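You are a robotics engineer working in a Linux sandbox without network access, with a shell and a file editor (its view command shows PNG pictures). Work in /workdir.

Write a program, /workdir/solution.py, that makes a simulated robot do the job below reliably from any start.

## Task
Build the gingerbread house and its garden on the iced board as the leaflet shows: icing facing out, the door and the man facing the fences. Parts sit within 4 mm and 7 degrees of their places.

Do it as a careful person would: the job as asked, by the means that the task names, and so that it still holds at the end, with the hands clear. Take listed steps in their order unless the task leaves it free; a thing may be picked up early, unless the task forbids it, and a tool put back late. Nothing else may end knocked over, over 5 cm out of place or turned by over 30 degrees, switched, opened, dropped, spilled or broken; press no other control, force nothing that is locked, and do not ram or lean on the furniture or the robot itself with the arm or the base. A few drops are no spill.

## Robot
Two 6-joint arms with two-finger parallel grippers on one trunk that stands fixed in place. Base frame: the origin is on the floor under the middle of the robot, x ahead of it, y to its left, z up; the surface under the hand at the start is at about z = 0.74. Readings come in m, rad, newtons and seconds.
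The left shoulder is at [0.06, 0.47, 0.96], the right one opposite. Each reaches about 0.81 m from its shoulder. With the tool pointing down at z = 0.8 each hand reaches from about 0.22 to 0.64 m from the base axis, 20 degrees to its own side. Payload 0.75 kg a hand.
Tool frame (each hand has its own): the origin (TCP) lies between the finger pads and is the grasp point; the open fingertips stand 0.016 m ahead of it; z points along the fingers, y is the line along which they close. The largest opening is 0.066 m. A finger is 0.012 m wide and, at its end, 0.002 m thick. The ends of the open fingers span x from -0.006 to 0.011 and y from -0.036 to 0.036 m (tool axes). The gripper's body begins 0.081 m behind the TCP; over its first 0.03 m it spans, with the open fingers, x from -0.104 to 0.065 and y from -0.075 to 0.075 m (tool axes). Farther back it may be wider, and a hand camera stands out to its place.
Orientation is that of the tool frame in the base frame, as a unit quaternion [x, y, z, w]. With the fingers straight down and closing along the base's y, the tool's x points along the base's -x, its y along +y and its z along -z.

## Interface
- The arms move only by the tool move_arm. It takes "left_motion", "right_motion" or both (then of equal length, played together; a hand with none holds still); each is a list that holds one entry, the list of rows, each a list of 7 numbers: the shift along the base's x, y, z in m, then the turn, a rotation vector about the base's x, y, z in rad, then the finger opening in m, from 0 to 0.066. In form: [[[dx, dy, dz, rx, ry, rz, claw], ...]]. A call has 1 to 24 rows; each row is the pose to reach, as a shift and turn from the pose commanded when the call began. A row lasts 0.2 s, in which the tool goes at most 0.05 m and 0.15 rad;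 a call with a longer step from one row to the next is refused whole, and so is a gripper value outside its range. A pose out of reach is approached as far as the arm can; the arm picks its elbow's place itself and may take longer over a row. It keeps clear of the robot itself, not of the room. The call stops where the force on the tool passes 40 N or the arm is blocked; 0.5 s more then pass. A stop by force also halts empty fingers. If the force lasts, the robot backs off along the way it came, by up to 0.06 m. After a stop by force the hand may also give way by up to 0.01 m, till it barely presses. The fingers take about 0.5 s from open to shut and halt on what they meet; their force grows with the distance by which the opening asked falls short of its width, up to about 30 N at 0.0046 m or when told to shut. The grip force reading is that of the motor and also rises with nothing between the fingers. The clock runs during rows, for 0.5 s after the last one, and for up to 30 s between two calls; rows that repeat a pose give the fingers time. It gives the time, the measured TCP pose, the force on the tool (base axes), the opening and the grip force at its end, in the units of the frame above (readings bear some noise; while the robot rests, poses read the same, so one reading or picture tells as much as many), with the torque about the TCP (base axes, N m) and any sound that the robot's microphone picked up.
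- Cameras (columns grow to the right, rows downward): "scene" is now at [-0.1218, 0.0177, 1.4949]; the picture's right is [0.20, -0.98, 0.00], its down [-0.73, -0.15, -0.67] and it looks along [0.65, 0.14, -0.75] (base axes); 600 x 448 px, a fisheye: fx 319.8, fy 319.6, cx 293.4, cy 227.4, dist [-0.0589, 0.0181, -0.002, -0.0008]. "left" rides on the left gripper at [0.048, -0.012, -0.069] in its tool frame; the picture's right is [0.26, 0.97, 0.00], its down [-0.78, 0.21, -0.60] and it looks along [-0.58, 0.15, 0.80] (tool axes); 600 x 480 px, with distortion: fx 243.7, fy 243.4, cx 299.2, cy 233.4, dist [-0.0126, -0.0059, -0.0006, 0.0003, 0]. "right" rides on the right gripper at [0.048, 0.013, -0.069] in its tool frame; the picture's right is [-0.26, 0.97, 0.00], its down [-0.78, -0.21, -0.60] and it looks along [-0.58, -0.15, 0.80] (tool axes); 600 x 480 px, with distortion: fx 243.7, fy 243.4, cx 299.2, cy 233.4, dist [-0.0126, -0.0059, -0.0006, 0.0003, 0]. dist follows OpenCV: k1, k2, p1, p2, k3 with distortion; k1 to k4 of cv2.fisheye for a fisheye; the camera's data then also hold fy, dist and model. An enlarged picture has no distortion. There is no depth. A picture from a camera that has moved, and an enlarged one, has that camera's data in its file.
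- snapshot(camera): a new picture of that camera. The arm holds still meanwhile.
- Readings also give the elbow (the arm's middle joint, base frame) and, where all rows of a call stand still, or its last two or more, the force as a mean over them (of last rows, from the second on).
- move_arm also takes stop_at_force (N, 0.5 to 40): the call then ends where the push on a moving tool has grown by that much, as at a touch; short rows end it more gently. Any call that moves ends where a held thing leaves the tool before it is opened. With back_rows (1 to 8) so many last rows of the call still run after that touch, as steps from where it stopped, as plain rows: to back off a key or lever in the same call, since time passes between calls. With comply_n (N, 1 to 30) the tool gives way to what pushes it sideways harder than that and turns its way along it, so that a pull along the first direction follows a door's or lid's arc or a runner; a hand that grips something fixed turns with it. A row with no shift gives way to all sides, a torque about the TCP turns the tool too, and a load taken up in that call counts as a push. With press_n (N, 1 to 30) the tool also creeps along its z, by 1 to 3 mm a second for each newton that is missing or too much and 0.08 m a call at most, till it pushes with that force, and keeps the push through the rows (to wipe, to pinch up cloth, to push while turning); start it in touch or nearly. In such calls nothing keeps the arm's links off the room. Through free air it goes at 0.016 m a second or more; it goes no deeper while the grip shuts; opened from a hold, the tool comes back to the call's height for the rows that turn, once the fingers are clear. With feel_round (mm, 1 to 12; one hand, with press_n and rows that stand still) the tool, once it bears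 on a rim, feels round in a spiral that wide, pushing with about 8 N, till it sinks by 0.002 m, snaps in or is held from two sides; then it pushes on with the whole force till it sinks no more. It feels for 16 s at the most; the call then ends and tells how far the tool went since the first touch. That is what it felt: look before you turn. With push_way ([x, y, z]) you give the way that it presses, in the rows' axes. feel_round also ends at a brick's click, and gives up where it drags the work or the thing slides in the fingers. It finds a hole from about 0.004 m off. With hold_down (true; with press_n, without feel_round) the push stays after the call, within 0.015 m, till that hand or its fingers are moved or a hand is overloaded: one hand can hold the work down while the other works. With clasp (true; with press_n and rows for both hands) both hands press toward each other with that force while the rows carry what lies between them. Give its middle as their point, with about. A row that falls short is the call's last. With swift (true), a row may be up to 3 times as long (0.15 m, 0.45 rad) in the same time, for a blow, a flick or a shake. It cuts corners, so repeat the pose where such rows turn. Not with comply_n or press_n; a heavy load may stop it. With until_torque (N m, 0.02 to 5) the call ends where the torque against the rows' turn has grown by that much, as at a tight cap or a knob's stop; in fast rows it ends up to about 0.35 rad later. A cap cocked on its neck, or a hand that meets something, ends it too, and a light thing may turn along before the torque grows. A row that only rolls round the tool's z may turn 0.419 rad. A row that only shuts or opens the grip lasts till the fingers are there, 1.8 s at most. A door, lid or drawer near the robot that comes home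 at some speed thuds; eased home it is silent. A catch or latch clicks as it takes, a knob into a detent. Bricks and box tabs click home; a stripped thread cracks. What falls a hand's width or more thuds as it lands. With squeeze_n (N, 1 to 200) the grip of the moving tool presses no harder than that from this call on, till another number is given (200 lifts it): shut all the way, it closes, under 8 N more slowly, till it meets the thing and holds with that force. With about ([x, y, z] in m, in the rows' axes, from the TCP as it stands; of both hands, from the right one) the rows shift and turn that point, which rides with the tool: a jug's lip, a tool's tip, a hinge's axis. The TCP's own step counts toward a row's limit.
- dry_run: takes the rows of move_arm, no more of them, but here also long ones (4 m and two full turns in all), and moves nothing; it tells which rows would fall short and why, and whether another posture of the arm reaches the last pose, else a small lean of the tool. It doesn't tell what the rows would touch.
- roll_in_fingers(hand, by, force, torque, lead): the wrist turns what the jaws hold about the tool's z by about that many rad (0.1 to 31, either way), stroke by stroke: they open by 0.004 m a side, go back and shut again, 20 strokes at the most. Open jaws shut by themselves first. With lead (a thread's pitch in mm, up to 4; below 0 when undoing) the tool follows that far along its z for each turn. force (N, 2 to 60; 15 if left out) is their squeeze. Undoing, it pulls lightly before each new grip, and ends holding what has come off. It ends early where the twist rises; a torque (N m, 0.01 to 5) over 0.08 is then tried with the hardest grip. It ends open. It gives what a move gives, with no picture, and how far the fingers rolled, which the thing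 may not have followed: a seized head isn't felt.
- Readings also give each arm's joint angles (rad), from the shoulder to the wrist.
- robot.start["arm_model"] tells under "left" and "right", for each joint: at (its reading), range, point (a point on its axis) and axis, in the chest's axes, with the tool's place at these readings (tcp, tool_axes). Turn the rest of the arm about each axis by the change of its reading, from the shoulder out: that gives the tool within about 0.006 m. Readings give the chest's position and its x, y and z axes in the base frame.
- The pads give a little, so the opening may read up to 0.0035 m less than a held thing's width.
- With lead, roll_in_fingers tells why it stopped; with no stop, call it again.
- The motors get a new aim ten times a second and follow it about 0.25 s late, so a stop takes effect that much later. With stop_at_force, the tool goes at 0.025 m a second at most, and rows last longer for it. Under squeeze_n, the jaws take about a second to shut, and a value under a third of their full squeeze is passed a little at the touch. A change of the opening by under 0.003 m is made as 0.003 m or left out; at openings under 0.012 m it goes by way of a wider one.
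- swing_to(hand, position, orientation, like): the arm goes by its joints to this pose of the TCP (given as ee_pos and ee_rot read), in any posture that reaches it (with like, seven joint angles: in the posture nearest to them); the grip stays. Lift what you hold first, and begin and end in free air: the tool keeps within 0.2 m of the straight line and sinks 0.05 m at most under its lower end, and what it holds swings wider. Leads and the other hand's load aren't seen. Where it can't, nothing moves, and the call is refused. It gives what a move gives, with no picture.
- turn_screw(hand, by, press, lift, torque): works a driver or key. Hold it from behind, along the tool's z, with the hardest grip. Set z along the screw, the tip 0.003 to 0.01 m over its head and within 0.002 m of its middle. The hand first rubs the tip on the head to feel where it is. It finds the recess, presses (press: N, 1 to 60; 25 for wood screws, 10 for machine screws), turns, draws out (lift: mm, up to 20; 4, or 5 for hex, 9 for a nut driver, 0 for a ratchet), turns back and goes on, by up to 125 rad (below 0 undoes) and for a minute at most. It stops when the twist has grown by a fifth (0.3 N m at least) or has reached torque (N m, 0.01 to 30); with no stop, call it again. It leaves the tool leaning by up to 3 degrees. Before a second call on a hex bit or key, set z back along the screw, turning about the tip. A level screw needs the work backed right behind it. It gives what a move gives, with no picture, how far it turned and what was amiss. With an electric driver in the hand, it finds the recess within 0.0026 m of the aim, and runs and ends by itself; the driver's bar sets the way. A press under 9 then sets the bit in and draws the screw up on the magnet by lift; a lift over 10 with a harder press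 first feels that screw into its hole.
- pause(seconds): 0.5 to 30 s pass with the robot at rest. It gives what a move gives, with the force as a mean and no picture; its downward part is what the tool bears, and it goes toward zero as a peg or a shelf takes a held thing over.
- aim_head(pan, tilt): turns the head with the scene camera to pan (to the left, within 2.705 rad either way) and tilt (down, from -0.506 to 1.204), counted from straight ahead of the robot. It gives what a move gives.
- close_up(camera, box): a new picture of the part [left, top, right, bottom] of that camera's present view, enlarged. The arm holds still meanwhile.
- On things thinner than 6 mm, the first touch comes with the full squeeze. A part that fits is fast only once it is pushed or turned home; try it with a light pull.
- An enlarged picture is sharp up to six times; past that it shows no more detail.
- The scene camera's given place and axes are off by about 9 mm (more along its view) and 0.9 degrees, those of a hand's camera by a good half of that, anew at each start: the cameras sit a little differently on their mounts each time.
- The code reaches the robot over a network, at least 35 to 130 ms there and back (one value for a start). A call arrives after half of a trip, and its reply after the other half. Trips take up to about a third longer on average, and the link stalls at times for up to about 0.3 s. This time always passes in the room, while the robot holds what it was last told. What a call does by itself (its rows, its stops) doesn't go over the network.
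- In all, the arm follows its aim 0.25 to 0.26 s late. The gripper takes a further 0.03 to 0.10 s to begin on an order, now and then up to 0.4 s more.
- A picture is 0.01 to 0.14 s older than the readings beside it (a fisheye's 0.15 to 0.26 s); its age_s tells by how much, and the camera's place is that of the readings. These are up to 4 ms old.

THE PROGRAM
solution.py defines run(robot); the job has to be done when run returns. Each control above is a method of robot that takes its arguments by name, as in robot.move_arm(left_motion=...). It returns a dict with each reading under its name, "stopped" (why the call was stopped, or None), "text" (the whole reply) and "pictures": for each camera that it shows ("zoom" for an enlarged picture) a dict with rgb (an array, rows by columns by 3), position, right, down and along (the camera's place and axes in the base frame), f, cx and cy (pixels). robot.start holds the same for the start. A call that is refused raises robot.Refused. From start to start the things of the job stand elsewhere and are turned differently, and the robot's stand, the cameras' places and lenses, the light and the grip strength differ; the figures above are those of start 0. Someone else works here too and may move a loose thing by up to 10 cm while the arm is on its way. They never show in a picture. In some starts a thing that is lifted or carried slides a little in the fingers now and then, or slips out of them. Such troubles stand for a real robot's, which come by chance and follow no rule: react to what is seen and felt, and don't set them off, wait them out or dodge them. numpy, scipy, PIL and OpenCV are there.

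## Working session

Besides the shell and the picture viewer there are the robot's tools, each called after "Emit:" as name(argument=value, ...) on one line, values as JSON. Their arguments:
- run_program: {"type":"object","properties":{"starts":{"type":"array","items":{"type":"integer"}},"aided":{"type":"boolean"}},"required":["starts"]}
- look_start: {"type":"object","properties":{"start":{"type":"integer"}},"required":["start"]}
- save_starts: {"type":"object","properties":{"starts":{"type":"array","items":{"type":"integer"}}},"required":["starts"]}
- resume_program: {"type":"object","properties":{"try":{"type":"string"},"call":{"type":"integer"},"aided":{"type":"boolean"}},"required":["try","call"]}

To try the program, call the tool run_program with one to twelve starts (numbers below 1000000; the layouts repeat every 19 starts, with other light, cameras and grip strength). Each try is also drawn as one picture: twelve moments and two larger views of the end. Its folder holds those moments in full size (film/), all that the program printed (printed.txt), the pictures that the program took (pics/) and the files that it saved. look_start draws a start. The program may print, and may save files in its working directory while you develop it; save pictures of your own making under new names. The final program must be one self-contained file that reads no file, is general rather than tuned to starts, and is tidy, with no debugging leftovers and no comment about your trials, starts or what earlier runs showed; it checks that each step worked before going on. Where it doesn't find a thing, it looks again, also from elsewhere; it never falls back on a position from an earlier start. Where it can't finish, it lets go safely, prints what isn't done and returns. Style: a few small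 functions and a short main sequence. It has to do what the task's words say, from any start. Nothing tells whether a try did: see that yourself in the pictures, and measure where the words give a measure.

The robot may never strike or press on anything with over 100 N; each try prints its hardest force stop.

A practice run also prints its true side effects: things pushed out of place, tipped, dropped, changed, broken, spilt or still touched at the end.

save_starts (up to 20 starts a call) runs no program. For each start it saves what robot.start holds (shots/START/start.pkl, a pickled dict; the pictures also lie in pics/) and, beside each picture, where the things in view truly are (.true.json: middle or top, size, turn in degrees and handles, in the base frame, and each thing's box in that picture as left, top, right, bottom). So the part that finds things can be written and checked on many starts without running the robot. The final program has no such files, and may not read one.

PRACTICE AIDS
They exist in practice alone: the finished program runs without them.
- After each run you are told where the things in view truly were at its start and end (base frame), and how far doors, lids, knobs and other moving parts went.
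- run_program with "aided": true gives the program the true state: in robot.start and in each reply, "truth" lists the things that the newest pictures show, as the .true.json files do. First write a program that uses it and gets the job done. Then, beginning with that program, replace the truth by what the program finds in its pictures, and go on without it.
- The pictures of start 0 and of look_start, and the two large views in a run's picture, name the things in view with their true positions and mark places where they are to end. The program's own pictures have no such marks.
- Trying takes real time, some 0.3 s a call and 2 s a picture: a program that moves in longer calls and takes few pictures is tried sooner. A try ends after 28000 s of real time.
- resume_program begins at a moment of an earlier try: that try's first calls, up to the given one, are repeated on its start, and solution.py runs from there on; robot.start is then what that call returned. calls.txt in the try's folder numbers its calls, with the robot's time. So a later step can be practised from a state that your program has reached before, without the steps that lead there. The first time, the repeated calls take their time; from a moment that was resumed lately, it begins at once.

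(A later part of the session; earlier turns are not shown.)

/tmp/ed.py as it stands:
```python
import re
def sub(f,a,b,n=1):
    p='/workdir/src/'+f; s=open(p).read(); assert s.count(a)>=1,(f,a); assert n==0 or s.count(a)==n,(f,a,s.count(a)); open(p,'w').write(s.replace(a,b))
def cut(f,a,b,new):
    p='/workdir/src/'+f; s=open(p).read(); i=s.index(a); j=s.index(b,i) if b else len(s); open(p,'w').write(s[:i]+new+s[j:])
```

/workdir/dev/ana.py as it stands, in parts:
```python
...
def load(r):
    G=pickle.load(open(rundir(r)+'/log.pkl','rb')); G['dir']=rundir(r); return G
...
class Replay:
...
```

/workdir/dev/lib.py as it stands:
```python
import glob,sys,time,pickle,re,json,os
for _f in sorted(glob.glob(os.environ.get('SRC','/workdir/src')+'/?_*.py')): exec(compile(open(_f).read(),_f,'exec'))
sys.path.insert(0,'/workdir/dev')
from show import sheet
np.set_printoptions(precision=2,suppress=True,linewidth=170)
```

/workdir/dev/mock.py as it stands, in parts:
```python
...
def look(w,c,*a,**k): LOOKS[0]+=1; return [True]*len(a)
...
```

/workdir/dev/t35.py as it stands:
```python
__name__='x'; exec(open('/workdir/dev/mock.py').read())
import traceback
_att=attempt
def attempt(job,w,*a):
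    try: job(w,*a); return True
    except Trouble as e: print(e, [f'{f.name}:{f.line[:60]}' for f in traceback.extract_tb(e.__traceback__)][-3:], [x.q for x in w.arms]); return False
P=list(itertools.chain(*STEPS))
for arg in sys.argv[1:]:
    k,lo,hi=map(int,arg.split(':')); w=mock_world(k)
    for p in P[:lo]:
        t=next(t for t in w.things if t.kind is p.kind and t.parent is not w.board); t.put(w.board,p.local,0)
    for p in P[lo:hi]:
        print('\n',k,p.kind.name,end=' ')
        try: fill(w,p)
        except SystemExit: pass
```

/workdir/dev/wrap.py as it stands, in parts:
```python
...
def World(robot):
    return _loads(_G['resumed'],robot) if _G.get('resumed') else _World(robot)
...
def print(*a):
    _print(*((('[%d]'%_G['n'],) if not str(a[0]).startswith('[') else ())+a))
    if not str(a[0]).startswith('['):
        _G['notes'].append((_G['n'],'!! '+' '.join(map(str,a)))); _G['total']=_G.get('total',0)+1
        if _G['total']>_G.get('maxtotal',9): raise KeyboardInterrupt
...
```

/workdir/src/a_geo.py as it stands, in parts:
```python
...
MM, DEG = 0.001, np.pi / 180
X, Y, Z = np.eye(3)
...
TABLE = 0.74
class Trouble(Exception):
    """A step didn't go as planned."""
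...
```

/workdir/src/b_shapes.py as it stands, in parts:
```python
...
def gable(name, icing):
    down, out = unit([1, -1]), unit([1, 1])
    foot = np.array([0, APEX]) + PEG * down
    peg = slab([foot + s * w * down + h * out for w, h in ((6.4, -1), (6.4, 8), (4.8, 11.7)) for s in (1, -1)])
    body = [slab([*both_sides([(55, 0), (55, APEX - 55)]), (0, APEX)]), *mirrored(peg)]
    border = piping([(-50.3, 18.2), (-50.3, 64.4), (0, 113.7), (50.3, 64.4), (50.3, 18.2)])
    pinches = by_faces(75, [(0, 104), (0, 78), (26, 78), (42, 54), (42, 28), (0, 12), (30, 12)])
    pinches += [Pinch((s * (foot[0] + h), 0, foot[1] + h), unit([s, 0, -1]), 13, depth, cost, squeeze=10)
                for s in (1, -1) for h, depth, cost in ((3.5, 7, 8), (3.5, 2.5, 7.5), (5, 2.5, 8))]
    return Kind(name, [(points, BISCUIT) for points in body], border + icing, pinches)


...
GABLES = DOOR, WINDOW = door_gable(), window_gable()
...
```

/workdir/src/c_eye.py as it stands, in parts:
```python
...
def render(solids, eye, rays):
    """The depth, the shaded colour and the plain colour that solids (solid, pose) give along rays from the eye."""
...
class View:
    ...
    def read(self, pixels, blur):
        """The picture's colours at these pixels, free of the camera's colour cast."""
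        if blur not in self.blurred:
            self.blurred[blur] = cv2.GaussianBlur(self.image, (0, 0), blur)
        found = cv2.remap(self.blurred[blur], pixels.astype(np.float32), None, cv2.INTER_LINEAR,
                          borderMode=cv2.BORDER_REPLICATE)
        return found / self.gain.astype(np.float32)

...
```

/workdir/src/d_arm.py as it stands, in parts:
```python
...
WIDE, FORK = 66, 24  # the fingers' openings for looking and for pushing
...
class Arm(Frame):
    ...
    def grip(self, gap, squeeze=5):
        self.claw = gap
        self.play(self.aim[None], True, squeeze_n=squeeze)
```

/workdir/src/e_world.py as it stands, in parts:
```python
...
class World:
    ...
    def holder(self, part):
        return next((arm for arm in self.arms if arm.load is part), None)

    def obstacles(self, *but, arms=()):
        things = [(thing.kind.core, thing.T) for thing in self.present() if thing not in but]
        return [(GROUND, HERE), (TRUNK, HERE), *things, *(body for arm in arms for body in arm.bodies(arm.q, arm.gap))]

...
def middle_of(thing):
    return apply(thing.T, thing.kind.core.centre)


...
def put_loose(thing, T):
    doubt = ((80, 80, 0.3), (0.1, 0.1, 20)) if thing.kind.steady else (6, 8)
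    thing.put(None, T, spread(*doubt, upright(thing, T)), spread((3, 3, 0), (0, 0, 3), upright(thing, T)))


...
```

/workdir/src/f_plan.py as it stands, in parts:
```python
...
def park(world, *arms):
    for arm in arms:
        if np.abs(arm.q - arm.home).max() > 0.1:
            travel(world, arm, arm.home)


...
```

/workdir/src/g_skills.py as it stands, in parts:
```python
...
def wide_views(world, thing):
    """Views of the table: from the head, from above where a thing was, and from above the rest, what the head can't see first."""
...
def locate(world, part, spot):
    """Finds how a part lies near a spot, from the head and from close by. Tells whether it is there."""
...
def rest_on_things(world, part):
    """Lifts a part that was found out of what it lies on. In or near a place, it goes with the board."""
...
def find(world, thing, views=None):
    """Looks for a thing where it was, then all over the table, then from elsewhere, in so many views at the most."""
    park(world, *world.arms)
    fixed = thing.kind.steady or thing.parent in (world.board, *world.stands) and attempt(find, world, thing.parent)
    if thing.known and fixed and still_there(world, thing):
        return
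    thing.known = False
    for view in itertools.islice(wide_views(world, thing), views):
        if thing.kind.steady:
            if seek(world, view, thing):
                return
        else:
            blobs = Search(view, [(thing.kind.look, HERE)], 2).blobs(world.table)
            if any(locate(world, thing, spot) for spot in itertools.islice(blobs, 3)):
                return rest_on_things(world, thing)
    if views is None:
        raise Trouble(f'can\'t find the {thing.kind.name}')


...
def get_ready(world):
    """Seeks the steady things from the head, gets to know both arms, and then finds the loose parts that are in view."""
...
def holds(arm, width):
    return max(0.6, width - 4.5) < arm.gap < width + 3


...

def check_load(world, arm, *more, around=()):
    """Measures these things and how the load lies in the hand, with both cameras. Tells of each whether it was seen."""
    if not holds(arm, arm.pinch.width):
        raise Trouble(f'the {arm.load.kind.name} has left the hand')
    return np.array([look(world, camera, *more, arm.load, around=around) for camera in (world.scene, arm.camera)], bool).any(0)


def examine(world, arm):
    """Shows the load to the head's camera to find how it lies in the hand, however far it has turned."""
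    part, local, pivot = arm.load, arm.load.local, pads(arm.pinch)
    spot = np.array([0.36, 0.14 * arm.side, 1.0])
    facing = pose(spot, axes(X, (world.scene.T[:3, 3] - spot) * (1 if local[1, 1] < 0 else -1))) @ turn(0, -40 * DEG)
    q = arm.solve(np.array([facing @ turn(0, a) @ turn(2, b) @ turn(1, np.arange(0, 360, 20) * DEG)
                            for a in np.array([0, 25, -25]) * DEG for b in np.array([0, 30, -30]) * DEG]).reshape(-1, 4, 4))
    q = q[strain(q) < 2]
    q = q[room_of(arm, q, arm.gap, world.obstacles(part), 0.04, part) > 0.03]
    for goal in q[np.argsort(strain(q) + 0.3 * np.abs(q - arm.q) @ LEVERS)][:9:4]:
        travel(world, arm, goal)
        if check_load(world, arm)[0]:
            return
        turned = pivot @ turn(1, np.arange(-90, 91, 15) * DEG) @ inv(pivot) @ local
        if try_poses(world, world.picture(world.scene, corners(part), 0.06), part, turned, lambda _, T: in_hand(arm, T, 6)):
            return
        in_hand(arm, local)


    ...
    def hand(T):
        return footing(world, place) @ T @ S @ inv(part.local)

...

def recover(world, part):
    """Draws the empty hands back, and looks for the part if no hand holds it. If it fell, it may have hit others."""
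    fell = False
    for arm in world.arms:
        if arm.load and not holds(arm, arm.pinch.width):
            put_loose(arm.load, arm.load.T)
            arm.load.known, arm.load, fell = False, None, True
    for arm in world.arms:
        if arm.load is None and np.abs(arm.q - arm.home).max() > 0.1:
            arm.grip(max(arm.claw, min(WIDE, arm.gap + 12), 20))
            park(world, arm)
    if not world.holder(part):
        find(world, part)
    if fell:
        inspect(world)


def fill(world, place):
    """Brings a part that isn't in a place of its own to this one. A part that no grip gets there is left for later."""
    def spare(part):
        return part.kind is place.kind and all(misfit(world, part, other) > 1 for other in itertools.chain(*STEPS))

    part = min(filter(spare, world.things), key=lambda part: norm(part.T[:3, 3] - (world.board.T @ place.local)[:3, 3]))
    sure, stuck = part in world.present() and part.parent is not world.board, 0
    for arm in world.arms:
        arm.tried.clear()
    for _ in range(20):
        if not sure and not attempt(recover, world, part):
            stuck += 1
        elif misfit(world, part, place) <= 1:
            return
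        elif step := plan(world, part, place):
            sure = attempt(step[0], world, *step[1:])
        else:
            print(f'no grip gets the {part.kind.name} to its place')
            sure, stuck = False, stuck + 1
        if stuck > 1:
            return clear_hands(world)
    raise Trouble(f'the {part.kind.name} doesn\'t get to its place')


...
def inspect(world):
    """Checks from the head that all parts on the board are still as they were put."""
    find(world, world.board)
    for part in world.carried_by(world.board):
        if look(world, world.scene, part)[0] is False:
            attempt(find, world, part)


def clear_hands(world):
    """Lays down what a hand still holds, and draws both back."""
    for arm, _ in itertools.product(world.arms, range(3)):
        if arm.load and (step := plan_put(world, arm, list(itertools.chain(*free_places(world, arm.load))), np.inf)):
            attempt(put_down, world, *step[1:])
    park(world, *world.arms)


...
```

View /workdir/pics/m.png

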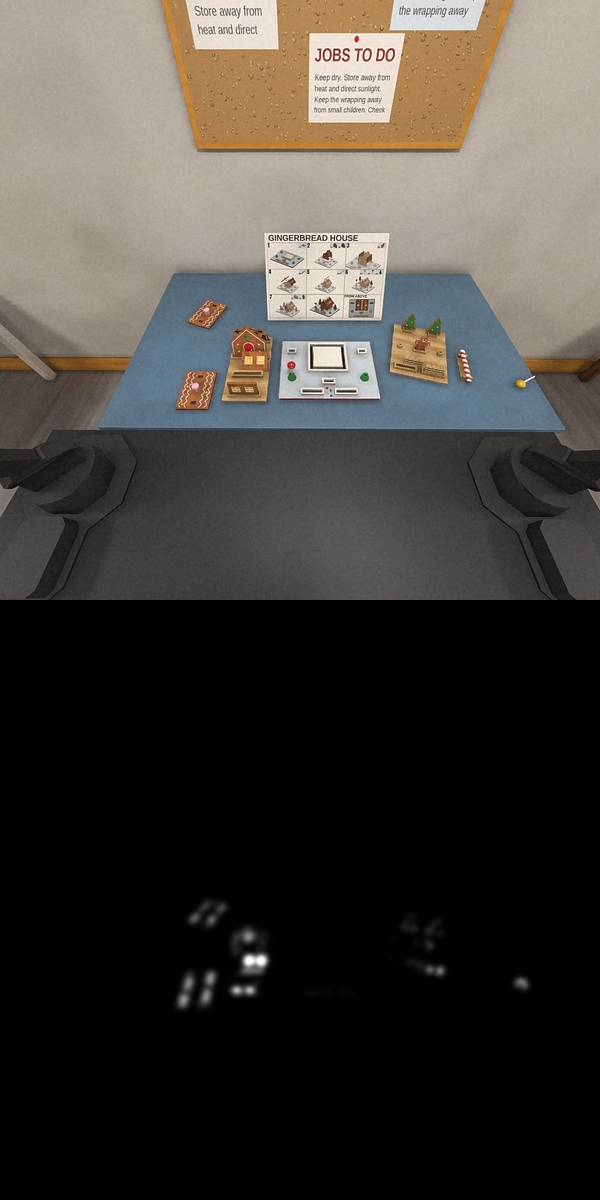

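```bash
cd /workdir; cat > /tmp/e4.py <<'EOF'
exec(open('/tmp/ed.py').read())
sub('g_skills.py','''    thing.known = False
    for view in itertools.islice(wide_views(world, thing), views):
''','''    thing.known, was = False, middle_of(thing)
    if not thing.kind.steady and was[2] > TABLE:
        fall = render(world.obstacles(), was, -Z[None])[0][0] - 10 * MM
        if locate(world, thing, was - max(fall, 0) * Z):
            return rest_on_things(world, thing)
    for view in itertools.islice(wide_views(world, thing), views):
''')
sub('g_skills.py','''"""Looks for a thing where it was, then all over the table, then from elsewhere, in so many views at the most."""''',
'''"""Looks for a thing where it was and below that, then all over the table, in so many wide views at the most."""''')
cut('g_skills.py','def check_load(','def examine(','''def check_load(world, arm, *more, around=()):
    """Measures these things and how the load lies in the hand, with both cameras. Tells of each whether it was seen.
    The hand's own camera sees too little of a gable to overrule the head about it."""
    if not holds(arm, arm.pinch.width):
        raise Trouble(f'the {arm.load.kind.name} has left the hand')
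    afar, near = (look(world, camera, *more, arm.load, around=around) for camera in (world.scene, arm.camera))
    near[-1] = near[-1] and not (afar[-1] is False and arm.load.kind in GABLES)
    return np.array([afar, near], bool).any(0)


''')
cut('g_skills.py','def recover(','def fill(','''def note_losses(world):
    """Tells whether a load has left a hand."""
    emptied = [arm for arm in world.arms if arm.load and not holds(arm, arm.pinch.width)]
    for arm in emptied:
        put_loose(arm.load, arm.load.T)
        arm.load.known, arm.load = False, None
    return bool(emptied)


def recover(world, part):
    """Draws the empty hands back, and looks for the part if no hand holds it. If it fell, it may have hit others."""
    fell = note_losses(world)
    for arm in world.arms:
        if arm.load is None and np.abs(arm.q - arm.home).max() > 0.1:
            arm.grip(max(arm.claw, min(WIDE, arm.gap + 12), 20))
            park(world, arm)
    if not world.holder(part):
        find(world, part)
    if fell:
        inspect(world)


''')
sub('g_skills.py','''    for arm, _ in itertools.product(world.arms, range(3)):
        if arm.load''','''    for arm, _ in itertools.product(world.arms, range(3)):
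        note_losses(world)
        if arm.load''')
EOF
python /tmp/e4.py; grep -n "^def render" -A12 src/*.py | cut -c1-160; (timeout 560 python dev/mock.py 0 1 2 3 4 5 6 7 8 9 > /tmp/m1.txt 2>&1 &  timeout 560 python dev/mock.py 10 11 12 13 14 15 16 17 18 > /tmp/m2.txt 2>&1; wait); cat /tmp/m1.txt /tmp/m2.txt | grep -c "time"; cat /tmp/m1.txt /tmp/m2.txt | grep -o "FAILED.*\|NOGRIP\|shov\S*\|ROUTEFAIL\|NOPEER\|Error.*\|\S*([-0-9]*,9[02],w13\S*\|\S*w63\S*\|\S*w36\S*\|== layout [0-9]*\|sim [0-9]* s" | tr '\n' ' '
```

```text
src/c_eye.py:37:def render(solids, eye, rays):
src/c_eye.py-38-    """The depth, the shaded colour and the plain colour that solids (solid, pose) give along rays from the eye."""
src/c_eye.py-39-    depth, shade, paint = np.full(len(rays), 9.0), np.ones(len(rays)), np.tile(np.array(WALL, float), (len(rays), 1))
src/c_eye.py-40-    for solid, T in solids:
src/c_eye.py-41-        d, normal, colour = solid.cast(apply(inv(T), eye), rays @ T[:3, :3])
src/c_eye.py-42-        hit = d < depth
src/c_eye.py-43-        depth[hit], shade[hit], paint[hit] = d[hit], 0.65 + 0.7 * (normal[hit] @ T[2, :3]).clip(-0.2, 0.5), colour[hit]
src/c_eye.py-44-    return depth, shade[:, None] * paint, paint
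src/c_eye.py-45-
src/c_eye.py-46-
src/c_eye.py-47-class View:
src/c_eye.py-48-    """An undistorted picture. T is the camera's pose; solids (owner: solid, pose) is what is expected in it."""
src/c_eye.py-49-
19
== layout 0 sim 783 s == layout 1 sim 742 s == layout 2 sim 723 s == layout 3 sim 793 s == layout 4 sim 775 s == layout 5 sim 759 s == layout 6 sim 723 s == layout 7 sim 753 s == layout 8 sim 740 s == layout 9 pick:l(39,92,w13) sim 770 s == layout 10 sim 746 s == layout 11 sim 751 s == layout 12 sim 697 s == layout 13 sim 760 s == layout 14 sim 784 s == layout 15 sim 761 s == layout 16 sim 754 s == layout 17 sim 750 s == layout 18 sim 749 s 
```

```bash
cd /workdir; grep -A1 "== layout 9" /tmp/m1.txt | cut -c1-400; sed -i 's/((3.5, 7, 8), (3.5, 2.5, 7.5), (5, 2.5, 8))/((3.5, 7, 11.5), (3.5, 2.5, 11), (5, 2.5, 11.5))/' src/b_shapes.py; timeout 200 python dev/t35.py 9:0:2 | cut -c1-400; SRC=old/src_5 timeout 200 python dev/t35.py 9:0:2 | cut -c1-400
```

```text
== layout 9 unknown: []
WINDOW pick:l(39,92,w13) hand:l(-26,78,w8) put_:r8(z-0.5) DOOR G pick:l(0,104,w8) put_:l0(z-0.5) SIDE W pick:l(-10,56,w8) put_:l16(z-0.9) SIDE W pick:l(-31,55,w8) hand:l(10,56,w8) put_:r11(z-1.0) ROOF pick:l(0,20,w22) put_:lYARD(z-0.7) {route 4 1s} pick:r(0,20,w22) put_:r0(z-0.8) ROOF pick:l(0,20,w22) put_:l0(z-0.8) CANDY  pick:r(0,0,w13) put_:r0(z-0.8) TREE pick:r(0,64,w8) hand:r(-10,25,w8) put_:

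 9 window gable pick:l(39,92,w13) hand:l(-26,78,w8) put_:r8(z-0.5) 
 9 door gable pick:l(0,104,w8) put_:l0(z-0.5) 

 9 window gable pick:l(0,104,w8,s-13) hand:l(26,78,w8) hand:r(0,104,w8) hand:l(-26,78,w8) put_:r8(z-0.5) 
 9 door gable pick:l(0,104,w8) put_:l0(z-0.5) 
```

```bash
cd /workdir; sed -i 's/((3.5, 7, 11.5), (3.5, 2.5, 11), (5, 2.5, 11.5))/((3.5, 7, 15.5), (3.5, 2.5, 15), (5, 2.5, 15.5))/' src/b_shapes.py; timeout 200 python dev/t35.py 9:0:2 | cut -c1-400; cat dev/smoke.py | head -20; cat dev/build.py; cat dev/x4.py; cat dev/j1.py
```

```text
 9 window gable pick:l(39,92,w13) hand:l(-26,78,w8) put_:r8(z-0.5) 
 9 door gable pick:l(0,104,w8) put_:l0(z-0.5) 
# replays the first calls of a recorded run through the built solution.py
import sys,runpy,os
__name__='x'; exec(open('/workdir/dev/ana.py').read())
G=load(sys.argv[1] if sys.argv[1:] else '14:37'); G['calls']=G['calls'][:int(sys.argv[2]) if sys.argv[2:] else 16]
os.chdir('/tmp')
try: runpy.run_path('/workdir/solution.py')['run'](Replay(G))
except Replay.End as e: print('replay ended',e)
import glob,sys
src=''.join(open(f).read() for f in sorted(glob.glob('/workdir/src/?_*.py')))
extra=''.join('\n\n'+open('/workdir/dev/'+f).read() for f in sys.argv[1:] if f.endswith('.py'))
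extra+=''.join('\n'+f for f in sys.argv[1:] if not f.endswith('.py'))+'\n'
open('/workdir/solution.py','w').write(src+(extra if sys.argv[1:] else ''))
print(len(src.splitlines()),'lines')
_KEYS={0: [0.498, -0.078, 0.517, 0.196, 0.535, -0.372], 1: [0.462, -0.042, 0.476, 0.222, 0.466, -0.322], 2: [0.427, -0.148, 0.452, 0.111, 0.432, -0.42], 3: [0.462, -0.042, 0.463, 0.22, 0.476, -0.33], 4: [0.462, 0.028, 0.475, 0.266, 0.499, -0.266], 5: [0.462, 0.028, 0.483, 0.265, 0.49, -0.265], 6: [0.462, 0.028, 0.466, 0.284, 0.467, -0.244], 7: [0.498, -0.007, 0.503, 0.243, 0.553, -0.303], 8: [0.392, 0.028, 0.419, 0.269, 0.404, -0.262], 9: [0.533, -0.042, 0.545, 0.22, 0.559, -0.328], 10: [0.462, -0.113, 0.476, 0.16, 0.491, -0.415], 11: [0.462, 0.028, 0.476, 0.289, 0.486, -0.252], 12: [0.392, -0.113, 0.414, 0.138, 0.397, -0.385], 13: [0.427, -0.007, 0.436, 0.23, 0.466, -0.289], 14: [0.462, -0.113, 0.481, 0.161, 0.468, -0.385], 15: [0.427, -0.078, 0.432, 0.172, 0.497, -0.385], 16: [0.392, 0.028, 0.409, 0.287, 0.387, -0.266], 17: [0.462, 0.028, 0.481, 0.279, 0.453, -0.267], 18: [0.392, 0.028, 0.421, 0.287, 0.4, -0.248]}
class _Skip(BaseException): pass
_print2=print
def print(*a):
    _print2(*a)
    if not str(a[0]).startswith('['):
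        _G['tr']=_G.get('tr',0)+1
        if _G['tr']>_G.get('maxtr',3): raise _Skip()
def _main(robot):
    w=World(robot); get_ready(w); P=list(itertools.chain(*STEPS))
    key=min(_KEYS,key=lambda k:norm(np.array(_KEYS[k])-np.concatenate([t.T[:2,3] for t in (w.board,*w.stands[:2])]))); fails=0
    _say('layout',key,'unknown',[t.kind.name for t in w.things if not t.known])
    for i in _JOBS[key]:
        _G['tr']=0
        try: fill(w,P[i]); _say('DONE',i,'%.2f'%min(misfit(w,p,P[i]) for p in w.things),'t=%.0f'%_G['t'])
        except (_Skip,Trouble) as e:
            _say('SKIP',i,P[i].kind.name,e); fails+=1; _G['tr']=0
            if i<7 or fails>1: return
            clear_hands(w)
    _G['tr']=0; inspect(w); _say('misfits',[round(float(min(misfit(w,p,P[i]) for p in w.things)),2) for i in _JOBS[key]])
_JOBS={8:[('peg',1,5,75,35),('peg',0,5,75,-35)],16:[('peg',1,5,87,-35),('fill',9),('fill',10)],18:[('peg',1,5,63,35,0.5),('peg',0,8,75,35)],13:[('peg',1,10,75,35),('fill',10),('peg',0,5,75,35)],
4:[('peg',1,12,75,-35),('fill',10),('peg',0,7,75,35)],12:[('peg',1,15,75,35),('peg',0,5,75,-35,0.3)],
1:[('drop',2,35),('dent',1,7),('dent',0,9),('drop',11)],15:[('drop',2),('dent',1,11),('dent',0,13),('fill',9),('drop',12)],
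3:[('drop',8),('drop',11,35),('fill',10),('drop',12,35)],7:[('fill',2),('drop',3,-35),('drop',8,35)],9:[('fill',0),('fill',1),('fill',2),('fill',3)],2:[('drop',1),('drop',0),('drop',4)]}
```

```bash
cd /workdir; cp -r src old/src_6; python dev/build.py keep.py wrap.py "_G['maxtotal']=14"; timeout 250 python dev/smoke.py 14:37 110 2>&1 | tail -4 | cut -c1-200
```

```text
2066 lines
  File "<string>", line 55, in call
x.Replay.End: close_up

calls 13 sim 10 s real 7 s cpu 10 s
```

```bash
cd /workdir; timeout 500 python dev/smoke.py 16:97 100 2>&1 | tail -7 | cut -c1-200; timeout 50 python dev/ana.py 16:97 ls | grep '#' | head -4 | cut -c1-150
```

```text
  File "/workdir/solution.py", line 2102, in call
    try: o=getattr(s.r,name)(**kw)
           ~~~~~~~~~~~~~~~~~^^^^^^
  File "<string>", line 55, in call
x.Replay.End: close_up

calls 12 sim 11 s real 2 s cpu 4 s
#72 layout 2 unknown []
#72 JOB drop 1
#72 pick_up left door gable
#94 PEEK lying believed [534. 133. 802.] tilt 32 true [(array([540., 132., 805.]), {'tilt': 33})] None
```

```bash
cd /workdir; cat > /tmp/d3.py <<'EOF'
__name__='x'; exec(open('/workdir/dev/ana.py').read())
G=load('16:97'); print([(c[0],c[1][:5]) for c in G['calls'][:20]])
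r=Replay(G); w=World(r)
try: get_ready(w)
except Replay.End: print(r.n,traceback.format_exc()[-900:])
else: print('ready at',r.n)
EOF
timeout 280 python /tmp/d3.py | cut -c1-400;  SRC=old/src_5 timeout 280 python /tmp/d3.py | tail -3| cut -c1-200
```

```text
[(1, 'move_'), (2, 'move_'), (3, 'move_'), (4, 'aim_h'), (5, 'snaps'), (6, 'close'), (7, 'close'), (8, 'close'), (9, 'close'), (10, 'close'), (11, 'close'), (12, 'move_'), (13, 'move_'), (14, 'close'), (15, 'close'), (16, 'move_'), (17, 'close'), (18, 'close'), (19, 'move_'), (20, 'move_')]
ready at 72
[(1, 'move_'), (2, 'move_'), (3, 'move_'), (4, 'aim_h'), (5, 'snaps'), (6, 'close'), (7, 'close'), (8, 'close'), (9, 'close'), (10, 'close'), (11, 'close'), (12, 'move_'), (13, 'move_'), (14, 'close')
ready at 72
```

```bash
cd /workdir; timeout 500 python dev/smoke.py 16:97 100 2>&1 | cut -c1-200 | head -30; sed -n 1,24p src/a_geo.py
```

```text
picture count 45 98
~~~~~~^^^
  File "/workdir/solution.py", line 1663, in get_ready
    seek(world, wide, thing, tries)
    ~~~~^^^^^^^^^^^^^^^^^^^^^^^^^^^
  File "/workdir/solution.py", line 1274, in seek
    view = world.picture(wide.camera, spot[None], 1.5 * search.radius)
  File "/workdir/solution.py", line 2111, in _pic
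    v=_picture(w,*a,**k); v.n=_G['n']; return v
  File "/workdir/solution.py", line 1167, in picture
    reply = self.robot.close_up(camera=camera.name, box=[int(v) for v in (*(middle - half), *(middle + half))])
  File "/workdir/solution.py", line 2102, in call
    try: o=getattr(s.r,name)(**kw)
           ~~~~~~~~~~~~~~~~~^^^^^^
  File "<string>", line 55, in call
x.Replay.End: close_up

calls 12 sim 11 s real 3 s cpu 5 s
"""Builds the gingerbread house and its garden.

Models of the parts are matched to the pictures. A Kalman filter turns the matches into the poses of the parts
and the errors of the arms and cameras. For each part a planner then picks grips, with a hand-over or a stop on
the way where one arm can't do it all, and each step is checked before the next is planned.
"""
import functools
import itertools
from collections import namedtuple

import cv2
import numpy as np
from scipy.linalg import block_diag
from scipy.sparse.csgraph import dijkstra
from scipy.spatial import ConvexHull
from scipy.spatial.distance import cdist
from scipy.spatial.transform import Rotation

MM, DEG = 0.001, np.pi / 180
X, Y, Z = np.eye(3)
HERE = np.eye(4)
TABLE = 0.74
```

```bash
cd /workdir; sed -i "s/else '14:37'); G\['calls'\]=/else '14:37'); image(G,6); G['calls']=/" dev/smoke.py; timeout 500 python dev/smoke.py 16:97 100 2>&1 | cut -c1-200 | tail -12
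```

```text
  File "/workdir/solution.py", line 1068, in drive
    self.play(chunk, touching or len(aims) > 24)
    ~~~~~~~~~^^^^^^^^^^^^^^^^^^^^^^^^^^^^^^^^^^^
  File "/workdir/solution.py", line 1045, in play
    reply = self.robot.move_arm(**{self.name + '_motion': [rows]}, **options)
  File "/workdir/solution.py", line 2102, in call
    try: o=getattr(s.r,name)(**kw)
           ~~~~~~~~~~~~~~~~~^^^^^^
  File "<string>", line 55, in call
x.Replay.End: move_arm

calls 77 sim 204 s real 52 s cpu 59 s
```

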